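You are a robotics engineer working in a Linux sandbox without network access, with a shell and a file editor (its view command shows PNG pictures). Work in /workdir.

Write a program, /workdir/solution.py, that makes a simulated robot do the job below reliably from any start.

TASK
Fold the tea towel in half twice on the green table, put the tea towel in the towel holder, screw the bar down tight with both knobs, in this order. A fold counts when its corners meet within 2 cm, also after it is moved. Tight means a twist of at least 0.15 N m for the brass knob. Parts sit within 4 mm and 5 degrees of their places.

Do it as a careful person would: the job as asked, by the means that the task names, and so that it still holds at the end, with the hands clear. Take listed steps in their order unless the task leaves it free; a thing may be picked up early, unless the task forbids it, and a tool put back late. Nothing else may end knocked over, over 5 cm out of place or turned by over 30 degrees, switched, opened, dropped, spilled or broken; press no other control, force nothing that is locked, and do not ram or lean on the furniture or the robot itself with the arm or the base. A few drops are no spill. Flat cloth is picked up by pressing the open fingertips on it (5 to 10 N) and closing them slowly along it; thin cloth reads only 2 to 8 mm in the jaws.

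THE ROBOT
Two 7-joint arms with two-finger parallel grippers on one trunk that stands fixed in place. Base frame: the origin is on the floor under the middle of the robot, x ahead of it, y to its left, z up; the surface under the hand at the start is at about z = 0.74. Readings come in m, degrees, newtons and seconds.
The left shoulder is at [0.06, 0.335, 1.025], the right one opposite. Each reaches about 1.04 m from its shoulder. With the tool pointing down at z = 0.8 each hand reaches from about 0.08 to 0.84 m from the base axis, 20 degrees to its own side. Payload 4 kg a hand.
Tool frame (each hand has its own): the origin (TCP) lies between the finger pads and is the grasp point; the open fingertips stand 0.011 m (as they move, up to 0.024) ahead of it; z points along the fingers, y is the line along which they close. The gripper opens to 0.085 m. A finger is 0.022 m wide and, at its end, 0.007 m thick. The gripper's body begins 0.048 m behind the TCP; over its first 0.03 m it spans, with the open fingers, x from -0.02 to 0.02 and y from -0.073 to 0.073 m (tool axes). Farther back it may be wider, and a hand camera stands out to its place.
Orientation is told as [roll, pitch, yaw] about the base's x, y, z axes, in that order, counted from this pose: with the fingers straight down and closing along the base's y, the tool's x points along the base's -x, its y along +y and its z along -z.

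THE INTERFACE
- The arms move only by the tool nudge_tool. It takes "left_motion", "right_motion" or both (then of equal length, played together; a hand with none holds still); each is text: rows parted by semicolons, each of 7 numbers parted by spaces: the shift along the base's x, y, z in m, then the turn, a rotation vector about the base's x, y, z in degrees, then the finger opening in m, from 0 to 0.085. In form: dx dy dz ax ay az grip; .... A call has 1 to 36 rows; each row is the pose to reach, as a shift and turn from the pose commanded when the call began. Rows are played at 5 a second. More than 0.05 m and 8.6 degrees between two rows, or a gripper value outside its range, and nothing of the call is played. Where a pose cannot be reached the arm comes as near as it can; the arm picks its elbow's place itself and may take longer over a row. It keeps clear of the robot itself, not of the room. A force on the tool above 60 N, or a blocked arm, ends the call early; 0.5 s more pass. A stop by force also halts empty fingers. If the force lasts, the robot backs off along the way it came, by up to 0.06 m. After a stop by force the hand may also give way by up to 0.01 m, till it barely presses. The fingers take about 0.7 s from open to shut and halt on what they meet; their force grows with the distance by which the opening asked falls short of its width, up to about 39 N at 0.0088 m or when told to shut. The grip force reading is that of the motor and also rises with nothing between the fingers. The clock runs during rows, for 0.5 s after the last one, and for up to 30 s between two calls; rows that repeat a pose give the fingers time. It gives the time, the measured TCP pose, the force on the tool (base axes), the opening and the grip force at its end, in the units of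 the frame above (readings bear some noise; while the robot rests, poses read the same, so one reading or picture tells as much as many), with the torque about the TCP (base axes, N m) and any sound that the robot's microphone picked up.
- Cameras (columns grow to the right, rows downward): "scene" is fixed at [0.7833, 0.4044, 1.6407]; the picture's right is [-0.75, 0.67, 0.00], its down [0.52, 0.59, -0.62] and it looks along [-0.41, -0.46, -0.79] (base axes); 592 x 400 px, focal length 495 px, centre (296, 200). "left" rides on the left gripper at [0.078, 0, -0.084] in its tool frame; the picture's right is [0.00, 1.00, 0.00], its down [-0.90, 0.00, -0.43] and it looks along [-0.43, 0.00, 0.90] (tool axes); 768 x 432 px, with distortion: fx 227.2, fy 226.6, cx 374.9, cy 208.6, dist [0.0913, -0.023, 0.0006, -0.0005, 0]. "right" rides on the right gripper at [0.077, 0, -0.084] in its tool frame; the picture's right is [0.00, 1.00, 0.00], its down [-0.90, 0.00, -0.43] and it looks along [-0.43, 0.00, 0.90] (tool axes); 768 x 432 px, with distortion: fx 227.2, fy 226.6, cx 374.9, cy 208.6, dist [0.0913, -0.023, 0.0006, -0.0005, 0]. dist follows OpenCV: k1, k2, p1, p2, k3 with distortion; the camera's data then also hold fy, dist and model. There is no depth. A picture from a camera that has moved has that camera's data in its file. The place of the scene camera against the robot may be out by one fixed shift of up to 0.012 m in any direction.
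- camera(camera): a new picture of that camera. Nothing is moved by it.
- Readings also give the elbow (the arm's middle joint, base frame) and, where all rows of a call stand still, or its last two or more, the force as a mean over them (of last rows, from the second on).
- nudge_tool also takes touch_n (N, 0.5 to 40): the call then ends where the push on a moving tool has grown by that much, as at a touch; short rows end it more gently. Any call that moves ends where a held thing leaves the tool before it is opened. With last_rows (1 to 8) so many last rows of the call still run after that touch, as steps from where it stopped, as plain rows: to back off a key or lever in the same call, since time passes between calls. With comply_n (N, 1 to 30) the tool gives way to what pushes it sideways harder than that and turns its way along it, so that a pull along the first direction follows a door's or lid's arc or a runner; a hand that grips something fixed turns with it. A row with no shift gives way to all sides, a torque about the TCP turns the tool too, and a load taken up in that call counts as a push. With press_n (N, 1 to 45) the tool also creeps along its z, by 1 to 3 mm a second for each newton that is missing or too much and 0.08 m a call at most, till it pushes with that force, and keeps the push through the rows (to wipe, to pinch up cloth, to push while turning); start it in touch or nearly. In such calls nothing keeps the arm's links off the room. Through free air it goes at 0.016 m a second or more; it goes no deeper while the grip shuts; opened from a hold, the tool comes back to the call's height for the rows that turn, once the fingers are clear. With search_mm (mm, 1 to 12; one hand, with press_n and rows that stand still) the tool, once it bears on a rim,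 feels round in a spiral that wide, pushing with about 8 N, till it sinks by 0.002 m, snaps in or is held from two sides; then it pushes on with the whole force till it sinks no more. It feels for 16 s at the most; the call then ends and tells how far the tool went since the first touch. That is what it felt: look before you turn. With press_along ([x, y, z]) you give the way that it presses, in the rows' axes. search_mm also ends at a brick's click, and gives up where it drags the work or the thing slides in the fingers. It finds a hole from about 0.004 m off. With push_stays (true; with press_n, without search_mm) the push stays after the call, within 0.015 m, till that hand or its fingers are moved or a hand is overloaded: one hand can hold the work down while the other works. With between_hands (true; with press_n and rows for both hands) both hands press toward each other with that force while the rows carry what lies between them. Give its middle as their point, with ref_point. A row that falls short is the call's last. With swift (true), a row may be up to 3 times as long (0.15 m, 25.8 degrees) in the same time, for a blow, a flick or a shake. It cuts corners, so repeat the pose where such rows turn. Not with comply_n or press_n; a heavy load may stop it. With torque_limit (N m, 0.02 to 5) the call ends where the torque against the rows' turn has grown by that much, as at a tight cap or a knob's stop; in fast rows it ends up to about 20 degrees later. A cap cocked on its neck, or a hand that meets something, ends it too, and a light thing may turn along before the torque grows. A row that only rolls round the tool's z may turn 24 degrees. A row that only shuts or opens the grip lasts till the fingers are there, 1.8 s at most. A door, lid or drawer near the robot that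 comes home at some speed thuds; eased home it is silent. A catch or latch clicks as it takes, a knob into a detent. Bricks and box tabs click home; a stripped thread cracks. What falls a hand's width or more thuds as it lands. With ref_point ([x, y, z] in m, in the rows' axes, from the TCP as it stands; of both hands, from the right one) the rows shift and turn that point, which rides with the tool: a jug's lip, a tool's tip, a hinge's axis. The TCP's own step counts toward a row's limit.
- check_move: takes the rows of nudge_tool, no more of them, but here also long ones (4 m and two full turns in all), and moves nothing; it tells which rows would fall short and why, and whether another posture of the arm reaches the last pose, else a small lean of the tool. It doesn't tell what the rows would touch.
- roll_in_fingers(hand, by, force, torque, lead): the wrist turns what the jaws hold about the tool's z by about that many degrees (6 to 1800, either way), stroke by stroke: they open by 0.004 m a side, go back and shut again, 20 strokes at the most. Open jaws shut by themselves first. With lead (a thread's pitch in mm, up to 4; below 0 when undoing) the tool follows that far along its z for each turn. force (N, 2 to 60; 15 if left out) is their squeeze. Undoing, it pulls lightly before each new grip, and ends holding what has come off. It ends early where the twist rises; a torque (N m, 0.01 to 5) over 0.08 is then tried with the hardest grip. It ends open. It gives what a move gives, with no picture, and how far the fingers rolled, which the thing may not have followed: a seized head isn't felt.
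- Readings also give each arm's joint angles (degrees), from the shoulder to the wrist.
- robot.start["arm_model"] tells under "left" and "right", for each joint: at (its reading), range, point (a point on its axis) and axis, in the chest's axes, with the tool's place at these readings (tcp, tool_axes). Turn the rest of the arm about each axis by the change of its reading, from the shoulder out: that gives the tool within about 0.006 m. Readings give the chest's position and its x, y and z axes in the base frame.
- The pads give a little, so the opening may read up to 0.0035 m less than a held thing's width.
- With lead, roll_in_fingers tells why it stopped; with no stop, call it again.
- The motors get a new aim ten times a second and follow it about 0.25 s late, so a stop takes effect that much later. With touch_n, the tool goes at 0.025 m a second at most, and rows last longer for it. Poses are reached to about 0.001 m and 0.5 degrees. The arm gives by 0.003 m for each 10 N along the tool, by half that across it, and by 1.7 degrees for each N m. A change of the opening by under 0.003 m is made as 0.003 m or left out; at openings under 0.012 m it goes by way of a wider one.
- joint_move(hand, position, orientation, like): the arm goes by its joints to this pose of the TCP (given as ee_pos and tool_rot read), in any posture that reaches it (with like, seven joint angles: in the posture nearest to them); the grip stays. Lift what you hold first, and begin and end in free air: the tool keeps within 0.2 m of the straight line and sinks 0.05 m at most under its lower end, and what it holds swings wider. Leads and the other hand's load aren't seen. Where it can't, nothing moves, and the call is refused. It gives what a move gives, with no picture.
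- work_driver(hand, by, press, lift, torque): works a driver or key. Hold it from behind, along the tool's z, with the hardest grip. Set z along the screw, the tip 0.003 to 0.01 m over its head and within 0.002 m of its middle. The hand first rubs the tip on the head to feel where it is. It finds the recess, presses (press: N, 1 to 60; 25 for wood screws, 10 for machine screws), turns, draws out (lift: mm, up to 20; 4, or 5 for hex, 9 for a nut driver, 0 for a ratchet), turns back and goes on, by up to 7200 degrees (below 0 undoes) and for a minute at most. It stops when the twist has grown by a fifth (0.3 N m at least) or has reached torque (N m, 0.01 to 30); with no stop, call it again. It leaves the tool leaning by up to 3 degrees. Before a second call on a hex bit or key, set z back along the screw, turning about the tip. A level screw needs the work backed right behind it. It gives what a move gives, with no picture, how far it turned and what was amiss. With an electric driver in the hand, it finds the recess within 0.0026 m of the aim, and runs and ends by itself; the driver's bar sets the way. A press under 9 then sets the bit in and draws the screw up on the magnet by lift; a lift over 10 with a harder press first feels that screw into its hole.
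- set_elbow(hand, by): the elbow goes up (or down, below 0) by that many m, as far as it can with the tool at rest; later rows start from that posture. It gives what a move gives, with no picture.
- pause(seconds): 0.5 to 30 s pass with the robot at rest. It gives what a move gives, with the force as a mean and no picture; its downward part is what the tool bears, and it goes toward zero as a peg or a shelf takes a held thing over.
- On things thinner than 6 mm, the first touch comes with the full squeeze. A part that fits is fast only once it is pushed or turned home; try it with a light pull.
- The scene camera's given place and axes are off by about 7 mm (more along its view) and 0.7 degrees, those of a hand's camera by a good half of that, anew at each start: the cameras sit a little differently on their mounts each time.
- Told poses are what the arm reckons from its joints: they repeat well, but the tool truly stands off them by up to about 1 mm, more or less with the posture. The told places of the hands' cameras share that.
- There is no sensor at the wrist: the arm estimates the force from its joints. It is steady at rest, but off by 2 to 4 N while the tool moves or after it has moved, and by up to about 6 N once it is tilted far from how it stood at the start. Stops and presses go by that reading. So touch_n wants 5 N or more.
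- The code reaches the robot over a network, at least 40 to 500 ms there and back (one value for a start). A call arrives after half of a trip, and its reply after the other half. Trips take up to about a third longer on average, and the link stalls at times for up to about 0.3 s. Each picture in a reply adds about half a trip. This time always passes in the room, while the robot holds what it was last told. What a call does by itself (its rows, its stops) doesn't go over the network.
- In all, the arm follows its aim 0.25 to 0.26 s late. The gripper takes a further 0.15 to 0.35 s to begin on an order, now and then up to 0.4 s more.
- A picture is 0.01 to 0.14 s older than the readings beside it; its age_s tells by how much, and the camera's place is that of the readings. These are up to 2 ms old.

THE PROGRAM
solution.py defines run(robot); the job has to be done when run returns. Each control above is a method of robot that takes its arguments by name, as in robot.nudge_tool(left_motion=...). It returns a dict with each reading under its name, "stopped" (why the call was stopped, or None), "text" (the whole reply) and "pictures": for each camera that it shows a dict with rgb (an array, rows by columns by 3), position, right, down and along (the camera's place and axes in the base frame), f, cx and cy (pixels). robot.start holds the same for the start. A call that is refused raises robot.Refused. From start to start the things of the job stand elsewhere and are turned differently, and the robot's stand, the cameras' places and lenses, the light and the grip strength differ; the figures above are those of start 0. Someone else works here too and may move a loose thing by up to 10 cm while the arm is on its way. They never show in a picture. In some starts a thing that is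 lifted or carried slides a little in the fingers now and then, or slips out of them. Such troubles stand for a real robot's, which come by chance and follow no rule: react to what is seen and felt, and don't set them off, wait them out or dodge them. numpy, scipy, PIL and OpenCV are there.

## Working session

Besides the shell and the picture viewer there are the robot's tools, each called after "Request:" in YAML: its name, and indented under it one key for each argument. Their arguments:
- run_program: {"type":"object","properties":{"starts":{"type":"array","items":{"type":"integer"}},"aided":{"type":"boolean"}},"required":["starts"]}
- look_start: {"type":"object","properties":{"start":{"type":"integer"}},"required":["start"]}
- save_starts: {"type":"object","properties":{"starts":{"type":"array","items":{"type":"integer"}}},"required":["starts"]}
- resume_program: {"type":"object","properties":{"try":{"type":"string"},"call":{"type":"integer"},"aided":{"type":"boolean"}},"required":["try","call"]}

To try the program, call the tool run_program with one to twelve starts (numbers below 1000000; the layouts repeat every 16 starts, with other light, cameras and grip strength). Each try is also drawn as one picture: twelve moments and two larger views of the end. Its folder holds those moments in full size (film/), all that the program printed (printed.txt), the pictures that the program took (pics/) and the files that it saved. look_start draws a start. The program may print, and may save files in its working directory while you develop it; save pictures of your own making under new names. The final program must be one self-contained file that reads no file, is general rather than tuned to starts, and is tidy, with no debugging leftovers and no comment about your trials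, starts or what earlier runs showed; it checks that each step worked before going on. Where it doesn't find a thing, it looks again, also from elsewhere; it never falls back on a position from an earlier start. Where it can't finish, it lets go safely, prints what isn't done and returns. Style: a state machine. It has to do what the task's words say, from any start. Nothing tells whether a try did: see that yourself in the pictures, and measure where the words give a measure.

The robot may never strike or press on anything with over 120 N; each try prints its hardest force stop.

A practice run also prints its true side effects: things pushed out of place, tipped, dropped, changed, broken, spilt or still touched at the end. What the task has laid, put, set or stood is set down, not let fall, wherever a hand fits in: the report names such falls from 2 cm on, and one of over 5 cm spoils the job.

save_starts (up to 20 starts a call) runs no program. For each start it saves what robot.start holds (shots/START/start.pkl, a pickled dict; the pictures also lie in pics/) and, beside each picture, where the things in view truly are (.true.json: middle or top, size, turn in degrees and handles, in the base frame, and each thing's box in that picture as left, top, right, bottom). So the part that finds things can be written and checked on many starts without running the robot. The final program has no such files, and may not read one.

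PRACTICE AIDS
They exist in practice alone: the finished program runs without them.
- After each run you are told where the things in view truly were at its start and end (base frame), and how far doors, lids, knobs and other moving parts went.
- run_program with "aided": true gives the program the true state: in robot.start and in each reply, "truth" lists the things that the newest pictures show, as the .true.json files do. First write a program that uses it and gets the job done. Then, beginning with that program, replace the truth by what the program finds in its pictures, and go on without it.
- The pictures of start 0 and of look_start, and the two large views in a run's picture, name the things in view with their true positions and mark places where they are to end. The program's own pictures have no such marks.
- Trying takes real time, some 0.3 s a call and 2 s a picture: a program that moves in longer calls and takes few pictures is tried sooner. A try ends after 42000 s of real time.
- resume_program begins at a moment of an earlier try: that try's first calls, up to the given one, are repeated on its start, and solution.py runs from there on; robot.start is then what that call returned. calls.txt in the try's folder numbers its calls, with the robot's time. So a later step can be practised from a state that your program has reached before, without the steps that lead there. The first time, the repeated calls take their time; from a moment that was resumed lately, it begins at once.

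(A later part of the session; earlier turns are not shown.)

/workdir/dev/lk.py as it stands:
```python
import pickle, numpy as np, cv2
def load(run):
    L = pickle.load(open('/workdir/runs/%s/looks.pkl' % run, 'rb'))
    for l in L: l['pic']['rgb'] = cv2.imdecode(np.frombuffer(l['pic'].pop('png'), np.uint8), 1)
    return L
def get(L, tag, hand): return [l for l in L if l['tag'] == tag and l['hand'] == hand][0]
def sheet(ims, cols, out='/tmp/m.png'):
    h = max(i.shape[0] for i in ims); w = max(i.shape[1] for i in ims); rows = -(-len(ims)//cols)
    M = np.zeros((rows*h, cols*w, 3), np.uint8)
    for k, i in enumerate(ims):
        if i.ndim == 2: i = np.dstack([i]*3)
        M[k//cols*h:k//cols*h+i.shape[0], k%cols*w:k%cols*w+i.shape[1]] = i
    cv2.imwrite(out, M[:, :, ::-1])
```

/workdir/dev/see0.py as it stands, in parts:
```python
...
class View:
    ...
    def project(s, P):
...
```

View /workdir/start0/pics/000_scene.png

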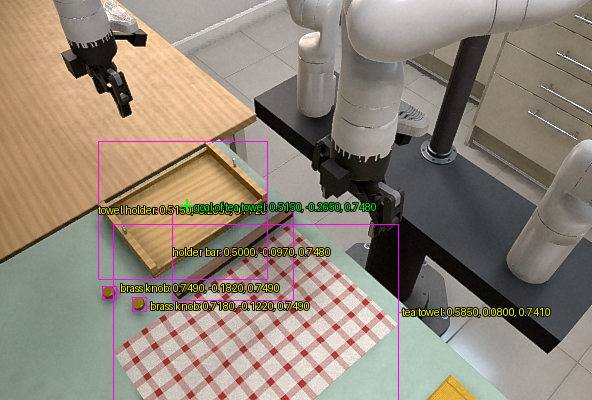

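```bash
cd /workdir; ls runs/012_start0 runs/011_start0; python3 - <<'E'
import sys; sys.path.insert(0,'dev')
from lk import *
L=load('012_start0')
for l in L: print(l['tag'], l['hand'], l['pos'][l['hand']] if l['hand'] in l['pos'] else '')
import json
print(json.dumps(L[3]['truth'],indent=0)[:3500].replace('\n',' '))
print({k:v for k,v in L[3]['pic'].items() if k!='rgb'})
E
```

```text
runs/011_start0:
calls.txt
film
film.png
pics
printed.txt
solution.py

runs/012_start0:
calls.txt
film
film.png
looks.pkl
pics
printed.txt
solution.py
start left [0.4372 0.1425 1.0709]
start right [ 0.5515 -0.3809  1.0056]
survey0 left [0.6002 0.2192 0.9496]
survey0 right [ 0.5597 -0.1199  0.95  ]
survey1 left [0.5502 0.1602 0.9001]
survey1 right [ 0.5502 -0.1202  0.9698]
pre1 left [0.3812 0.2022 0.8403]
pre1 right [ 0.3818 -0.041   0.8403]
top1 left [0.4129 0.2366 0.9601]
top1 right [ 0.4124 -0.0067  0.9598]
fold1 left [0.6362 0.2323 0.8717]
fold1 right [ 0.6313 -0.0087  0.8725]
pre2 left [0.5998 0.1696 0.8999]
pre2 right [ 0.4279 -0.0452  0.8695]
top2 left [0.5997 0.0417 0.8896]
top2 right [0.4271 0.0426 0.8919]
fold2 left [0.6029 0.1884 0.8742]
fold2 right [0.4306 0.1874 0.8756]
holder right [ 0.4496 -0.2     0.9495]
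corner2 left [0.5455 0.1844 0.8397]
pre3 left [0.6001 0.2805 0.9197]
pre3 right [0.4738 0.0359 0.8697]
over left [0.5497 0.0791 0.9503]
over right [ 0.4727 -0.2116  0.8201]
nearly left [0.5498 0.0795 0.9501]
nearly right [ 0.4729 -0.3416  0.7941]
put right [ 0.4801 -0.2654  0.9293]
corner3 right [ 0.5015 -0.2007  0.8592]
studfar right [ 0.5793 -0.2643  0.8653]
studnear right [ 0.313  -0.2652  0.8654]
[ { "name": "tea towel", "centre": [ 0.585, 0.08, 0.741 ], "corners": [ [ 0.366, 0.238, 0.741 ], [ 0.367, -0.077, 0.742 ], [ 0.802, -0.074, 0.741 ], [ 0.804, 0.237, 0.741 ] ], "top_z": 0.753, "own_corners": [ [ 0.802, -0.074, 0.741 ], [ 0.804, 0.237, 0.741 ], [ 0.366, 0.238, 0.741 ], [ 0.367, -0.077, 0.742 ] ], "lies_open": 0.99 }, { "name": "green table", "top": [ 0.675, 0.29, 0.74 ], "size": [ 1.37, 0.69 ], "yaw": 90.0 }, { "name": "towel holder", "top": [ 0.515, -0.265, 0.748 ], "size": [ 0.27, 0.206 ], "yaw": -180.0 }, { "name": "holder bar", "centre": [ 0.5, -0.097, 0.748 ], "size": [ 0.306, 0.022, 0.016 ], "yaw": -179.0, "tilt": 0, "foot_top_z": [ 0.74, 0.756 ] }, { "name": "brass knob", "centre": [ 0.718, -0.122, 0.749 ], "size": [ 0.024, 0.023, 0.018 ], "yaw": 95.0, "tilt": 0, "foot_top_z": [ 0.74, 0.758 ] }, { "name": "brass knob", "centre": [ 0.749, -0.182, 0.749 ], "size": [ 0.024, 0.023, 0.018 ], "yaw": 97.0, "tilt": 0, "foot_top_z": [ 0.74, 0.758 ] }, { "name": "towel holder", "centre": [ 0.515, -0.265, 0.772 ], "size": [ 0.298, 0.218, 0.065 ], "yaw": -180.0, "tilt": 0, "foot_top_z": [ 0.74, 0.805 ] }, { "name": "yellow t-shirt", "centre": [ 0.601, 0.53, 0.742 ], "corners": [ [ 0.369, 0.697, 0.742 ], [ 0.369, 0.364, 0.742 ], [ 0.716, 0.278, 0.743 ], [ 0.716, 0.783, 0.743 ] ], "top_z": 0.748, "own_corners": [ [ 0.369, 0.364, 0.742 ], [ 0.369, 0.697, 0.742 ], [ 0.716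, 0.783, 0.743 ], [ 0.716, 0.278, 0.743 ] ], "lies_open": 1.0, "neck": [ 0.804, 0.53, 0.742 ] } ]
{'position': array([ 0.5591, -0.1975,  1.0347]), 'right': array([-1.    ,  0.0038,  0.0042]), 'down': array([0.0053, 0.9034, 0.4287]), 'along': array([-0.0021,  0.4287, -0.9034]), 'f': 227.2, 'cx': 374.9, 'cy': 208.6, 'fy': 226.6, 'dist': array([ 0.0913, -0.023 ,  0.0006, -0.0005,  0.    ]), 'model': 'radial', 'age_s': 0.115}
```

```bash
cd /workdir; python3 - <<'E'
import sys; sys.path.insert(0,'dev')
from lk import *
L=load('012_start3')
ims=[]
for l in L[:12]:
    im=l['pic']['rgb'].copy(); cv2.putText(im,l['tag']+' '+l['hand'],(5,20),0,0.7,(255,255,0),2); ims.append(im)
sheet(ims[2:10],2)
ims=[]
for l in L[10:]:
    im=l['pic']['rgb'].copy(); cv2.putText(im,l['tag']+' '+l['hand'],(5,20),0,0.7,(255,255,0),2); ims.append(im)
sheet(ims[:8],2,'/tmp/m2.png'); sheet(ims[10:],2,'/tmp/m3.png')
E
```

```text
(no output)
```

View /tmp/m.png

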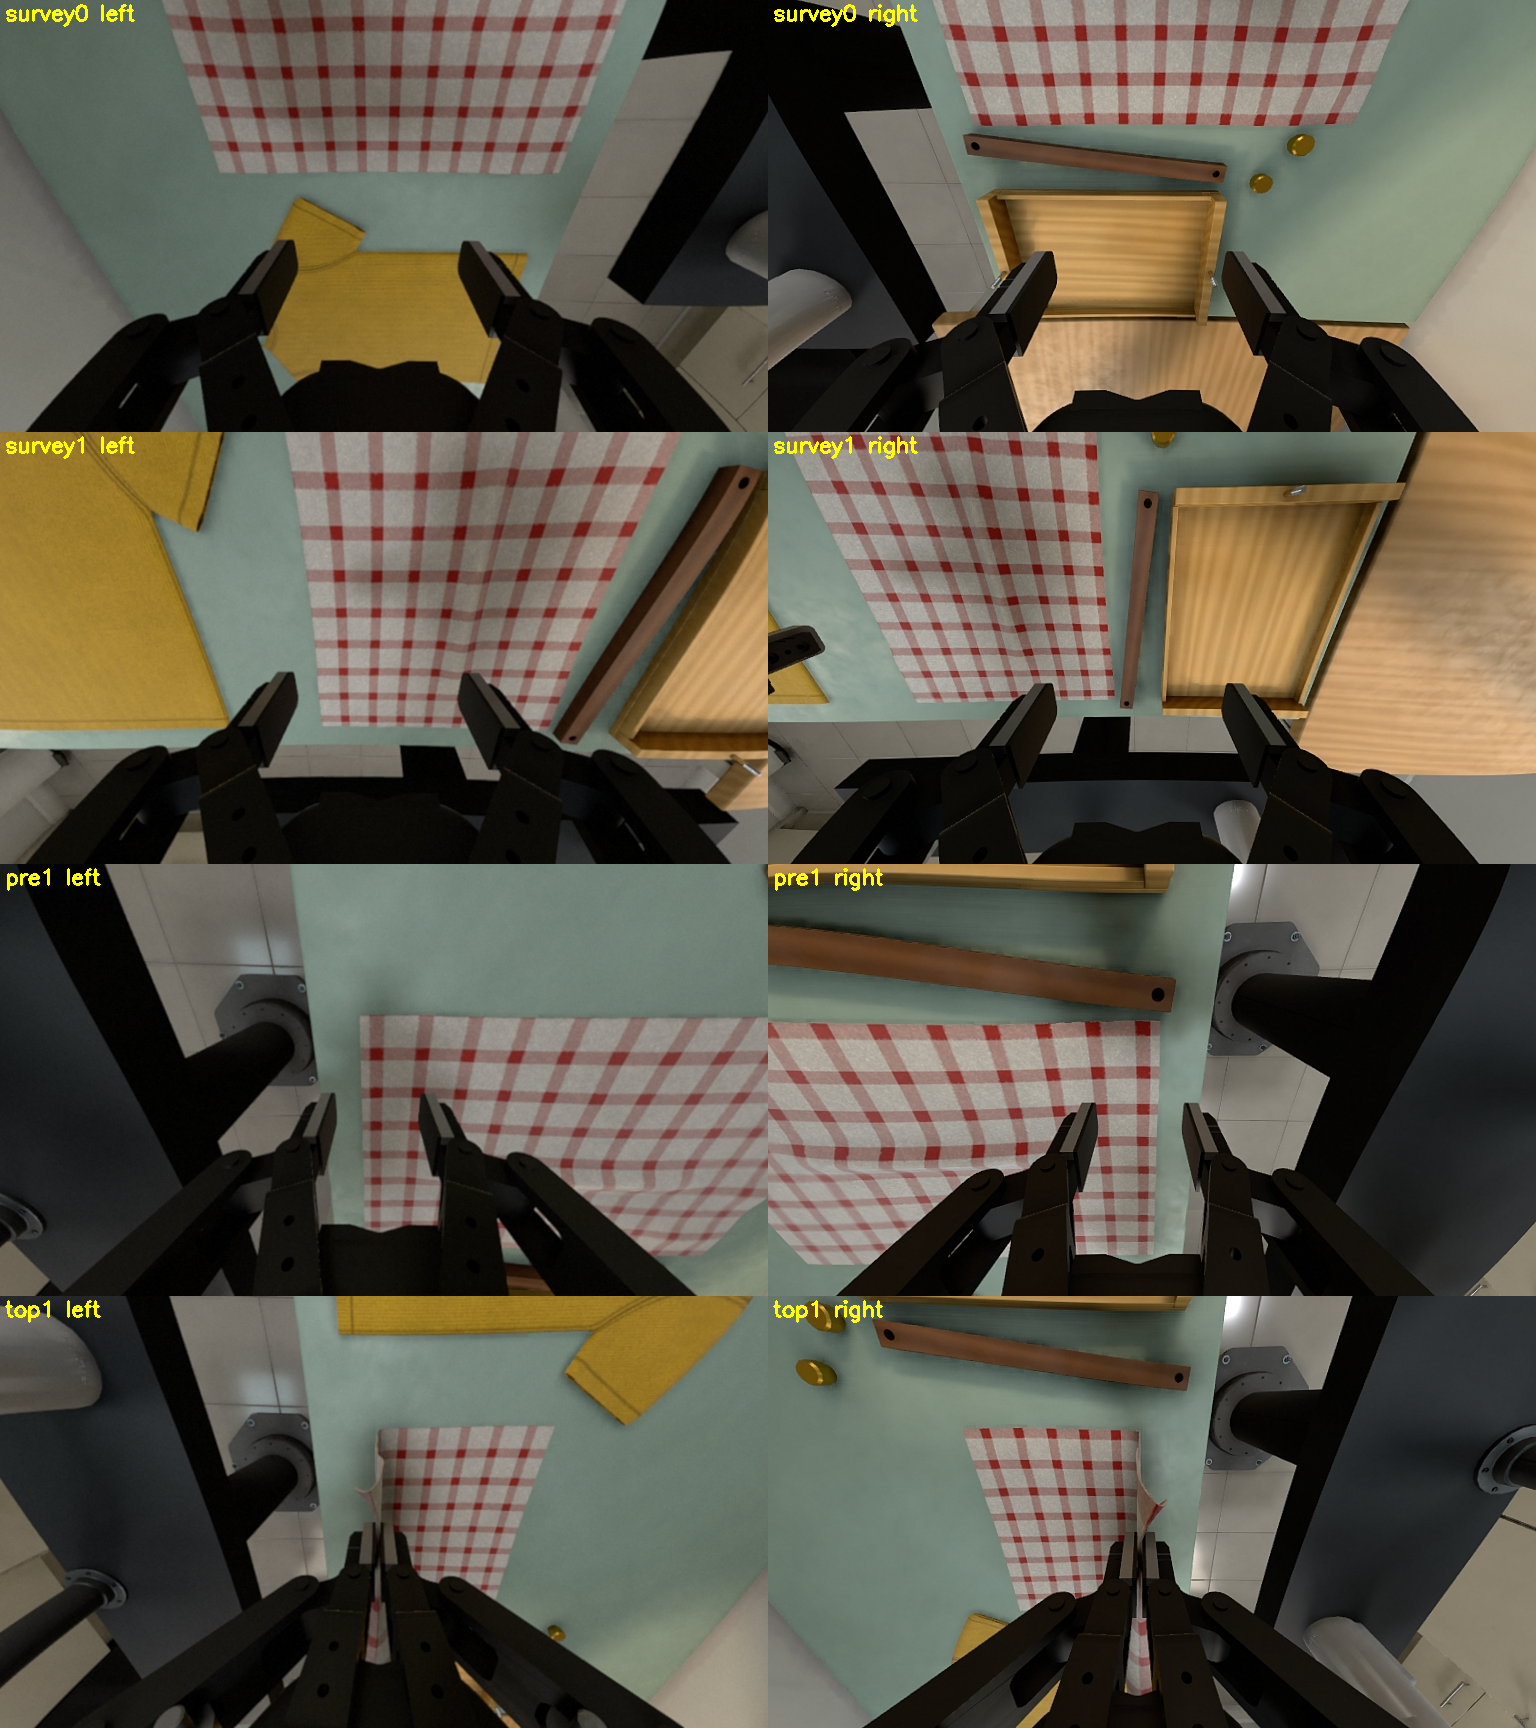

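View /tmp/m2.png

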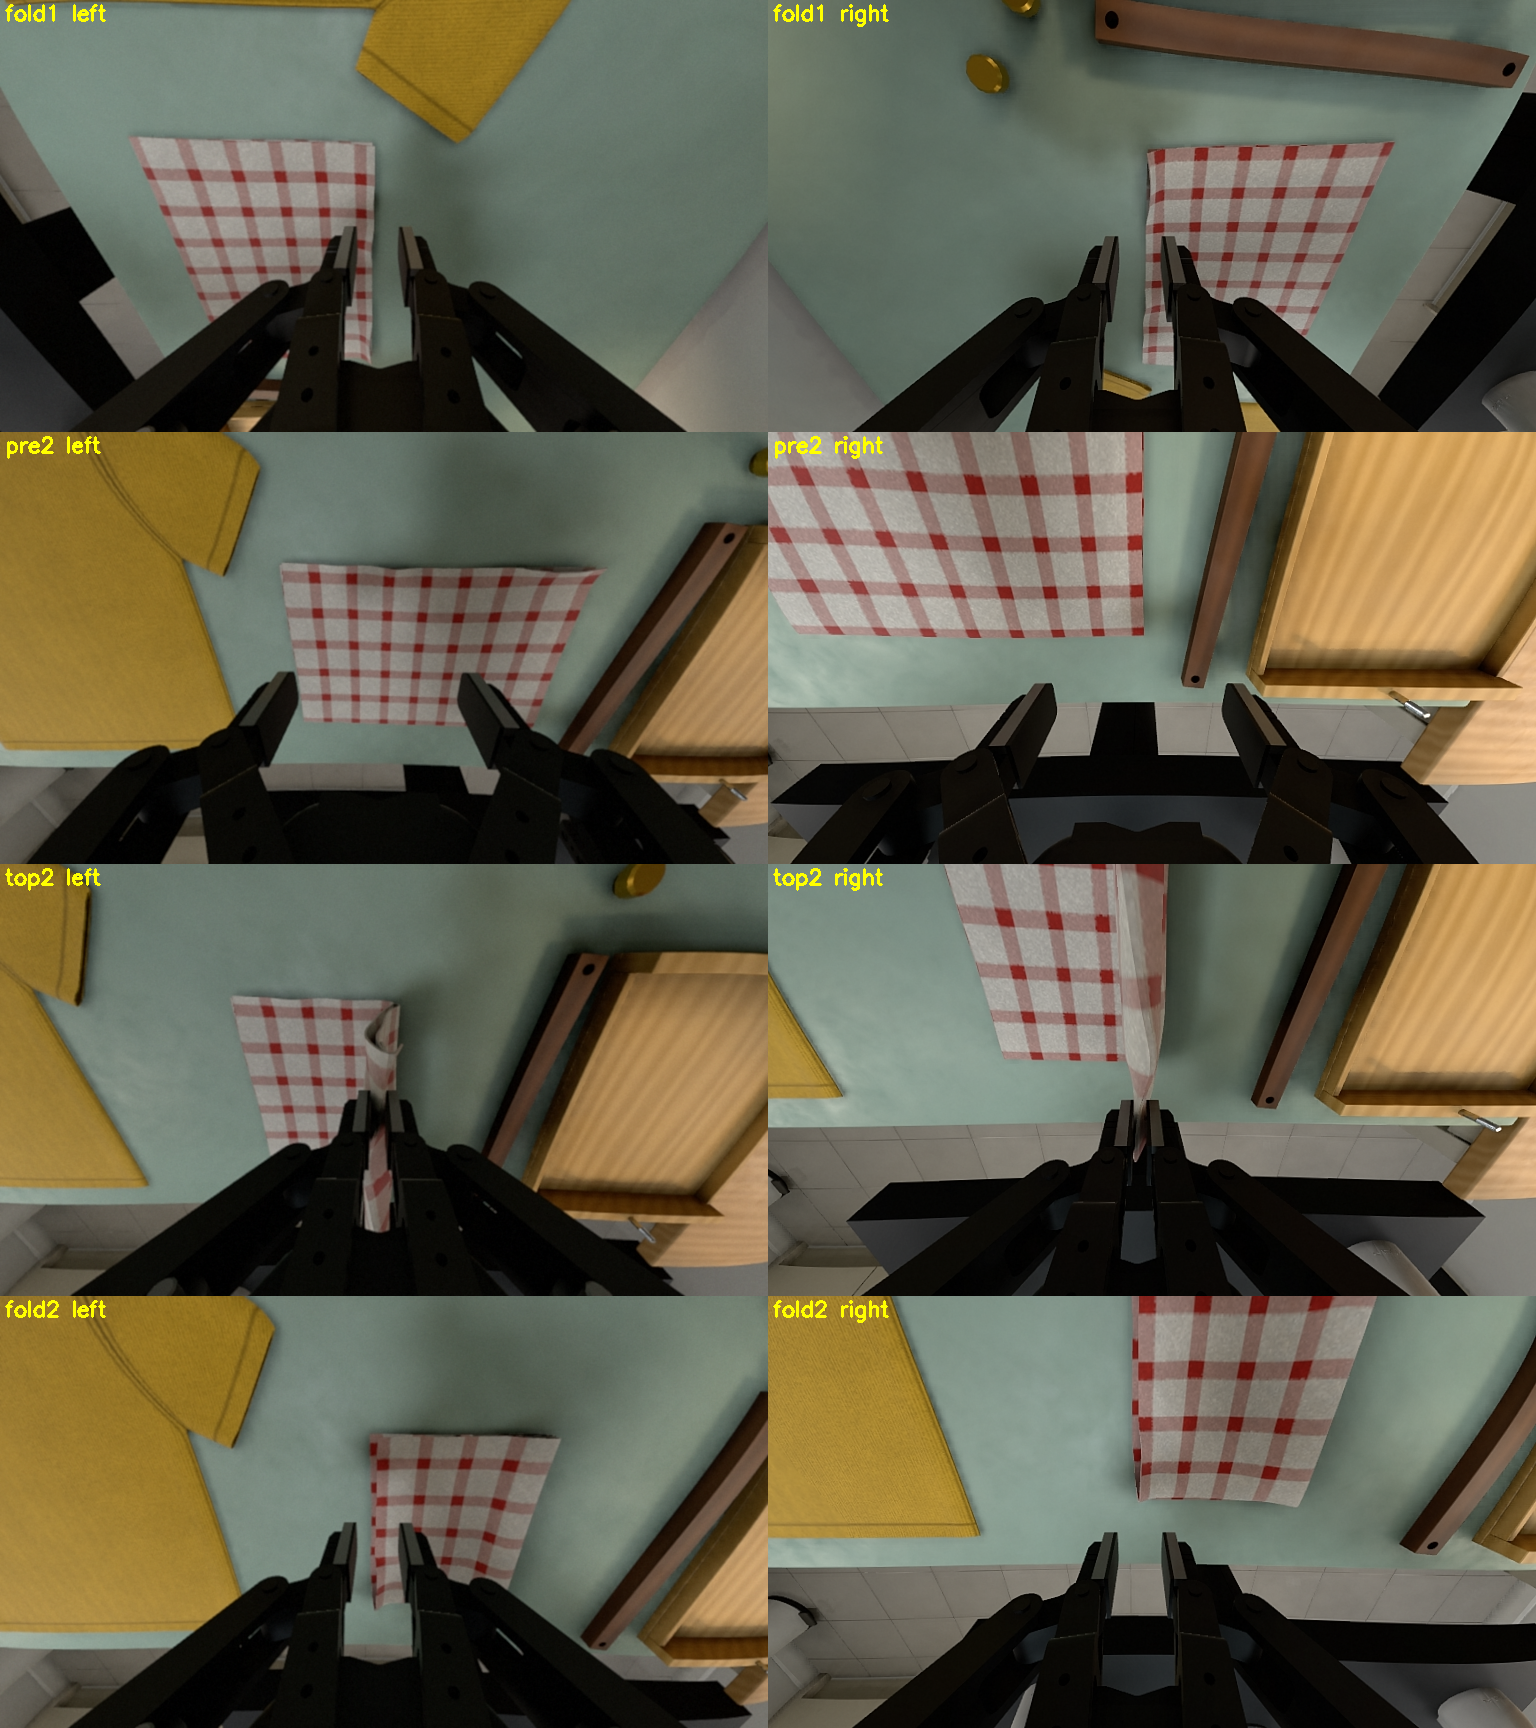

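View /tmp/m3.png

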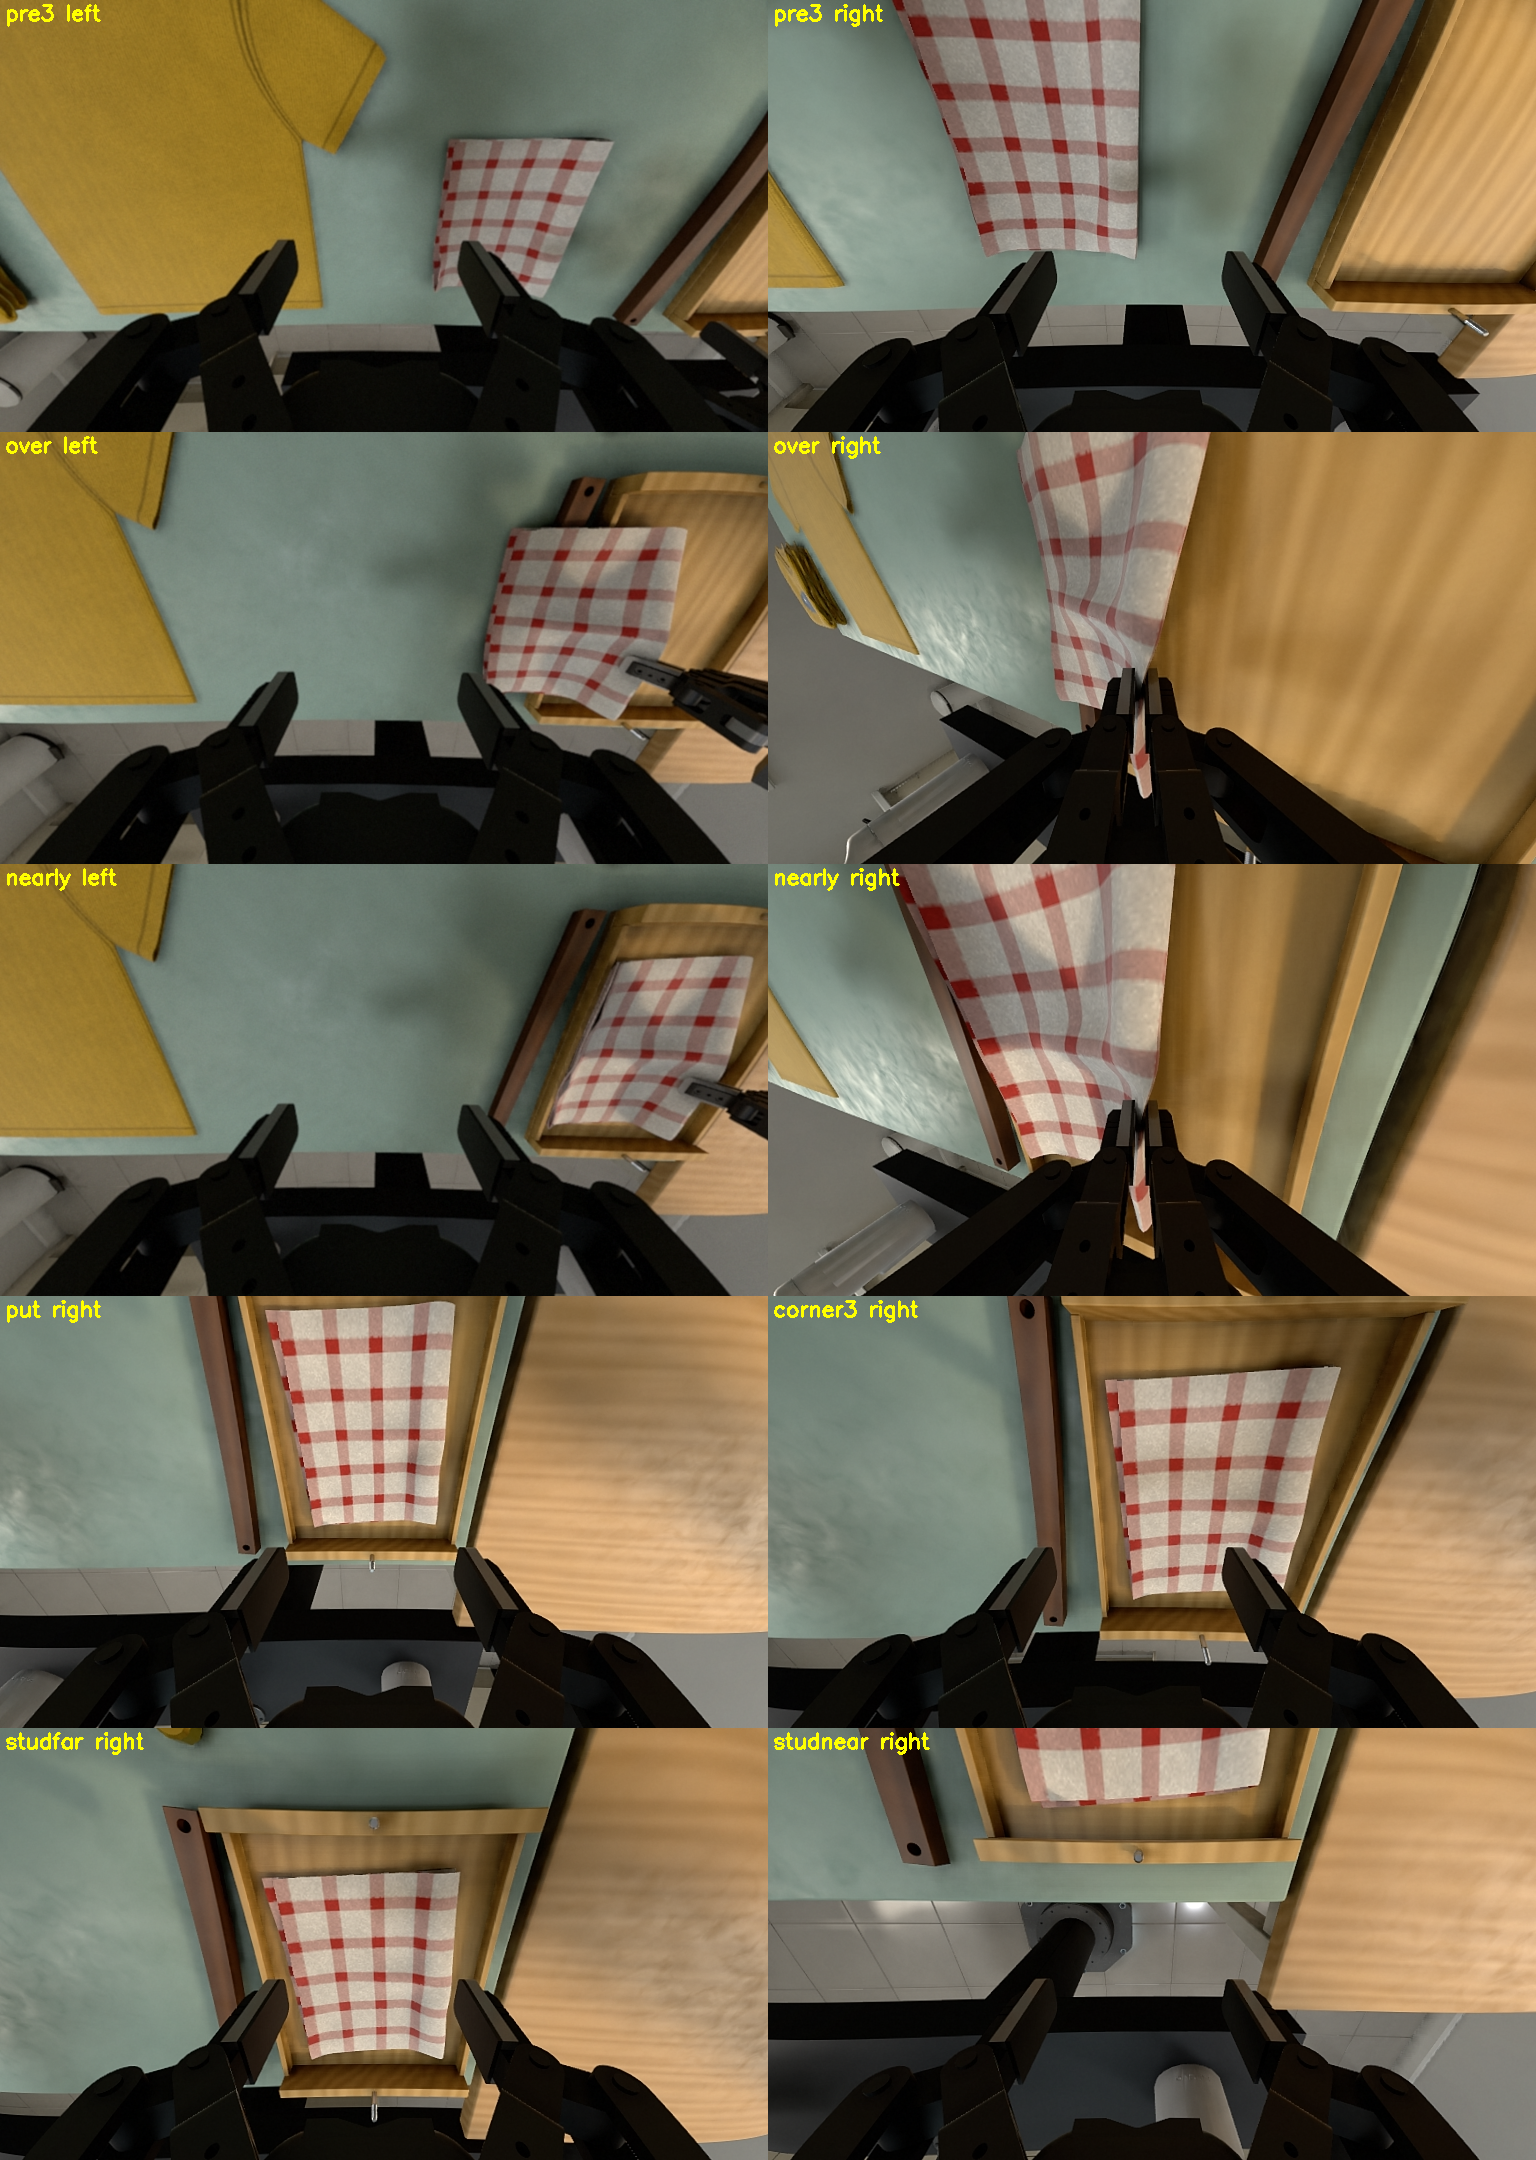

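```bash
cd /workdir; python3 - <<'E'
import json,glob,pickle
for s in range(16):
    fs=glob.glob('shots/%d/pics/*scene*.true.json'%s)+glob.glob('shots/%d/*scene*.true.json'%s)
    T=json.load(open(fs[0])); T=T['things'] if isinstance(T,dict) else T
    o=[]
    for t in T:
        if t['name']=='tea towel': o.append(('tw',t['own_corners'][0],t['own_corners'][2]))
        if t['name'] in('holder bar','brass knob') or (t['name']=='towel holder' and 'centre' in t): o.append((t['name'][:6],t['centre'][:2],t['yaw']))
    S=pickle.load(open('shots/%d/start.pkl'%s,'rb'))
    print(s,o, S['pictures']['left']['f'], S['pictures']['right']['f'], S['chest position'])
E
```

```text
0 [('tw', [0.802, -0.074, 0.741], [0.366, 0.238, 0.741]), ('holder', [0.5, -0.097], -179.0), ('brass ', [0.718, -0.122], 95.0), ('brass ', [0.749, -0.182], 97.0), ('towel ', [0.515, -0.265], -180.0)] 227.2 227.2 [0.0001, -0.0001, 1.0246]
1 [('tw', [0.802, -0.074, 0.741], [0.366, 0.238, 0.741]), ('holder', [0.517, -0.117], 177.0), ('brass ', [0.743, -0.156], 117.0), ('brass ', [0.714, -0.248], 73.0), ('towel ', [0.515, -0.265], -180.0)] 227.2 227.2 [0.0001, -0.0001, 1.0249]
2 [('tw', [0.802, -0.074, 0.741], [0.366, 0.238, 0.741]), ('holder', [0.543, -0.095], -180.0), ('brass ', [0.77, -0.172], 67.0), ('brass ', [0.745, -0.125], 75.0), ('towel ', [0.515, -0.265], -180.0)] 227.2 227.2 [0.0, -0.0, 1.0249]
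3 [('tw', [0.802, -0.074, 0.741], [0.366, 0.238, 0.741]), ('holder', [0.512, -0.113], 174.0), ('brass ', [0.746, -0.096], 69.0), ('brass ', [0.712, -0.143], 83.0), ('towel ', [0.515, -0.265], -180.0)] 227.2 227.2 [0.0001, -0.0, 1.0248]
4 [('tw', [0.802, -0.074, 0.741], [0.366, 0.238, 0.741]), ('holder', [0.514, -0.119], -178.0), ('brass ', [0.726, -0.111], 80.0), ('brass ', [0.754, -0.249], 66.0), ('towel ', [0.515, -0.265], -180.0)] 227.2 227.2 [-0.0001, 0.0, 1.0249]
5 [('tw', [0.802, -0.074, 0.741], [0.366, 0.238, 0.741]), ('holder', [0.515, -0.109], -176.0), ('brass ', [0.759, -0.148], 118.0), ('brass ', [0.72, -0.228], 94.0), ('towel ', [0.515, -0.265], -180.0)] 227.2 227.2 [0.0, -0.0, 1.0247]
6 [('tw', [0.802, -0.075, 0.741], [0.366, 0.237, 0.741]), ('holder', [0.595, -0.1], 180.0), ('brass ', [0.758, -0.15], 63.0), ('brass ', [0.765, -0.226], 62.0), ('towel ', [0.515, -0.265], -180.0)] 227.2 227.2 [-0.0, -0.0001, 1.0248]
7 [('tw', [0.802, -0.074, 0.741], [0.366, 0.238, 0.741]), ('holder', [0.5, -0.105], -176.0), ('brass ', [0.695, -0.098], 69.0), ('brass ', [0.712, -0.163], 119.0), ('towel ', [0.515, -0.265], -180.0)] 227.2 227.2 [-0.0, 0.0, 1.0249]
8 [('tw', [0.802, -0.074, 0.741], [0.366, 0.238, 0.741]), ('holder', [0.523, -0.123], -177.0), ('brass ', [0.709, -0.113], 72.0), ('brass ', [0.7, -0.247], 90.0), ('towel ', [0.515, -0.265], -180.0)] 227.2 227.2 [0.0, 0.0001, 1.0249]
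9 [('tw', [0.802, -0.074, 0.741], [0.366, 0.238, 0.741]), ('holder', [0.51, -0.115], 176.0), ('brass ', [0.697, -0.125], 91.0), ('brass ', [0.704, -0.26], 120.0), ('towel ', [0.515, -0.265], -180.0)] 227.2 227.2 [-0.0001, 0.0, 1.0249]
10 [('tw', [0.802, -0.074, 0.741], [0.366, 0.238, 0.741]), ('holder', [0.52, -0.095], 179.0), ('brass ', [0.736, -0.152], 123.0), ('brass ', [0.731, -0.215], 84.0), ('towel ', [0.515, -0.265], -180.0)] 227.2 227.2 [-0.0, 0.0, 1.0247]
11 [('tw', [0.802, -0.075, 0.741], [0.366, 0.237, 0.741]), ('holder', [0.497, -0.12], 176.0), ('brass ', [0.702, -0.129], 77.0), ('brass ', [0.727, -0.228], 67.0), ('towel ', [0.515, -0.265], -180.0)] 227.2 227.2 [-0.0001, 0.0, 1.0249]
12 [('tw', [0.802, -0.074, 0.741], [0.366, 0.238, 0.741]), ('holder', [0.508, -0.101], 177.0), ('brass ', [0.73, -0.153], 124.0), ('brass ', [0.77, -0.226], 124.0), ('towel ', [0.515, -0.265], -180.0)] 227.2 227.2 [-0.0002, -0.0001, 1.0247]
13 [('tw', [0.802, -0.074, 0.741], [0.366, 0.238, 0.741]), ('holder', [0.52, -0.109], 175.0), ('brass ', [0.758, -0.139], 71.0), ('brass ', [0.704, -0.208], 121.0), ('towel ', [0.515, -0.265], -180.0)] 227.2 227.2 [-0.0, 0.0002, 1.0247]
14 [('tw', [0.802, -0.075, 0.741], [0.366, 0.237, 0.741]), ('holder', [0.544, -0.1], -178.0), ('brass ', [0.76, -0.169], 74.0), ('brass ', [0.716, -0.17], 83.0), ('towel ', [0.515, -0.265], -180.0)] 227.2 227.2 [-0.0, -0.0002, 1.0248]
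15 [('tw', [0.802, -0.074, 0.741], [0.366, 0.238, 0.741]), ('holder', [0.524, -0.109], 174.0), ('brass ', [0.712, -0.113], 101.0), ('brass ', [0.736, -0.234], 87.0), ('towel ', [0.515, -0.265], -180.0)] 227.2 227.2 [-0.0001, 0.0001, 1.0249]
```

```bash
cd /workdir; cat > dev/c1.py <<'E'
import sys; sys.path.insert(0,'/workdir/dev')
from lk import *; from see0 import *
np.set_printoptions(precision=2,suppress=True,linewidth=200)
def ch(c): c=np.array(c,float)+2; return np.array([np.log(c[0]/c[1]),np.log(c[2]/c[1]),c[1]])
for s in range(12):
    L=load('012_start%d'%s)
    for tag,h in (('survey0','right'),('top1','right'),('put','right'),('survey1','left'),('pre3','left')):
        l=get(L,tag,h); V=View(l['pic'])
        def samp(P):
            px=V.project(np.array(P,float)); ok=(px[:,0]>0)&(px[:,0]<767)&(px[:,1]>0)&(px[:,1]<235)
            px=px[ok].astype(int); return V.rgb[px[:,1],px[:,0]]
        im=V.rgb[:235].astype(float)+2
        a=np.log(im[...,0]/im[...,1]); b=np.log(im[...,2]/im[...,1])
        Hh,ea,eb=np.histogram2d(a.ravel(),b.ravel(),bins=[np.arange(-.6,.1,.01),np.arange(-.5,.3,.01)])
        Hh=cv2.GaussianBlur(Hh,(0,0),1.5); Hh[ea[:-1]>-0.03]*=0.3; i,j=np.unravel_index(Hh.argmax(),Hh.shape)
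        o='%2d %-8s %-5s mode %.2f %.2f'%(s,tag,h,ea[i],eb[j])
        if tag=='survey0':
            g=np.array([[x,y,.74] for x in np.arange(.79,.86,.01) for y in np.arange(-.25,-.1,.01)]); t=ch(np.median(samp(g),0)); o+=' table %s'%t
            g=np.array([[x,y,.741] for x in np.arange(.4,.75,.003) for y in np.arange(-.06,0,.003)]); c=samp(g).astype(float); r=c[:,0]/(c[:,1]+2); k=np.argsort(r)
            for nm,f in (('wh',.25),('pk',.75),('rd',.96)): o+=' %s %s'%(nm,ch(np.median(c[k[int(f*len(k))-20:int(f*len(k))+20]],0))-[*t[:2],0])
            for T in l['truth']:
                if T['name']=='holder bar': o+=' bar %s'%(ch(np.median(samp([[T['centre'][0]+d,T['centre'][1],.756] for d in np.arange(-.02,.02,.002)]),0))-[*t[:2],0])
            T=[T for T in l['truth'] if T['name']=='brass knob'][0]; o+=' kn %s'%(ch(np.median(samp([[T['centre'][0]+d,T['centre'][1],.758] for d in np.arange(-.005,.005,.001)]),0))-[*t[:2],0])
            o+=' wood %s'%(ch(np.median(samp([[.515+d,-.22,.748] for d in np.arange(-.05,.05,.002)]),0))-[*t[:2],0])
        print(o)
E
python3 dev/c1.py
```

```text
 0 survey0  right mode -0.07 -0.13 table [ -0.06  -0.13 132.  ] wh [  0.15   0.06 165.  ] pk [  0.32   0.05 131.  ] rd [ 0.88  0.01 62.  ] bar [ 0.34 -0.05 91.  ] kn [ 0.39 -1.28 94.  ] wood [  0.32  -0.31 141.5 ]
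 0 top1     right mode -0.07 -0.12
 0 put      right mode -0.07 -0.12
 0 survey1  left  mode -0.14 -0.09
 0 pre3     left  mode -0.13 -0.10
 1 survey0  right mode -0.13 -0.09 table [ -0.13  -0.09 148.  ] wh [  0.16   0.05 191.  ] pk [  0.33   0.03 145.  ] rd [ 1.11 -0.01 53.  ] bar [ 0.42 -0.14 75.5 ] kn [ 0.41 -1.42 88.  ] wood [  0.33  -0.32 144.5 ]
 1 top1     right mode -0.13 -0.09
 1 put      right mode -0.11 -0.08
 1 survey1  left  mode -0.10 -0.10
 1 pre3     left  mode -0.11 -0.11
 2 survey0  right mode -0.13 -0.09 table [ -0.13  -0.09 144.  ] wh [  0.17   0.05 195.  ] pk [  0.33   0.04 147.  ] rd [ 0.89  0.01 70.  ] bar [  0.33  -0.06 105.5 ] kn [ 0.39 -1.17 98.  ] wood [  0.34  -0.34 128.5 ]
 2 top1     right mode -0.12 -0.09
 2 put      right mode -0.11 -0.08
 2 survey1  left  mode -0.15 -0.08
 2 pre3     left  mode -0.16 -0.08
 3 survey0  right mode -0.14 -0.11 table [ -0.11  -0.14 137.  ] wh [  0.15   0.06 172.  ] pk [  0.33   0.07 126.  ] rd [ 1.23 -0.05 40.5 ] bar [ 0.49 -0.22 70.  ] kn [ 0.42 -1.91 77.5 ] wood [  0.37  -0.38 151.  ]
 3 top1     right mode -0.14 -0.11
 3 put      right mode -0.12 -0.10
 3 survey1  left  mode -0.13 -0.09
 3 pre3     left  mode -0.13 -0.12
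 4 survey0  right mode -0.08 -0.13 table [ -0.08  -0.13 164.5 ] wh [  0.16   0.04 219.  ] pk [  0.33   0.04 166.  ] rd [ 0.95 -0.03 76.  ] bar [ 0.41 -0.16 86.5 ] kn [  0.39  -1.36 101.5 ] wood [  0.33  -0.36 164.  ]
 4 top1     right mode -0.08 -0.13
 4 put      right mode -0.07 -0.13
 4 survey1  left  mode -0.10 -0.09
 4 pre3     left  mode -0.11 -0.10
 5 survey0  right mode -0.19 -0.12 table [ -0.19  -0.12 128.  ] wh [  0.18   0.03 174.  ] pk [  0.35   0.03 140.  ] rd [ 1.09 -0.06 54.5 ] bar [ 0.46 -0.2  74.  ] kn [ 0.44 -1.96 76.  ] wood [  0.35  -0.36 133.  ]
 5 top1     right mode -0.18 -0.13Traceback (most recent call last):
  File "/workdir/dev/c1.py", line 8, in <module>
    l=get(L,tag,h); V=View(l['pic'])
  File "/workdir/dev/lk.py", line 6, in get
    def get(L, tag, hand): return [l for l in L if l['tag'] == tag and l['hand'] == hand][0]
                                  ~~~~~~~~~~~~~~~~~~~~~~~~~~~~~~~~~~~~~~~~~~~~~~~~~~~~~~~^^^
IndexError: list index out of range
```

```bash
cd /workdir; cat > dev/c2.py <<'E'
import sys; sys.path.insert(0,'/workdir/dev')
from lk import *; from see0 import *
ims=[]
for s,tag,h in ((0,'survey0','right'),(3,'fold1','right'),(4,'pre2','left'),(7,'nearly','left'),(8,'corner3','right'),(9,'top2','left')):
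    L=load('012_start%d'%s); l=get(L,tag,h)
    im=cv2.GaussianBlur(l['pic']['rgb'].astype(np.float32),(0,0),0.7)+4
    a=np.log(im[...,0]/im[...,1]); b=np.log(im[...,2]/im[...,1])
    f=lambda v,lo,hi: cv2.applyColorMap(np.clip((v-lo)/(hi-lo)*255,0,255).astype(np.uint8),cv2.COLORMAP_TURBO)[:,:,::-1]
    ims+=[x[:300,:] for x in (l['pic']['rgb'],f(a,-.25,.35),f(b,-.5,.1))]
sheet([cv2.resize(i,None,fx=.8,fy=.8) for i in ims],3)
E
python3 dev/c2.py
```

```text
(no output)
```

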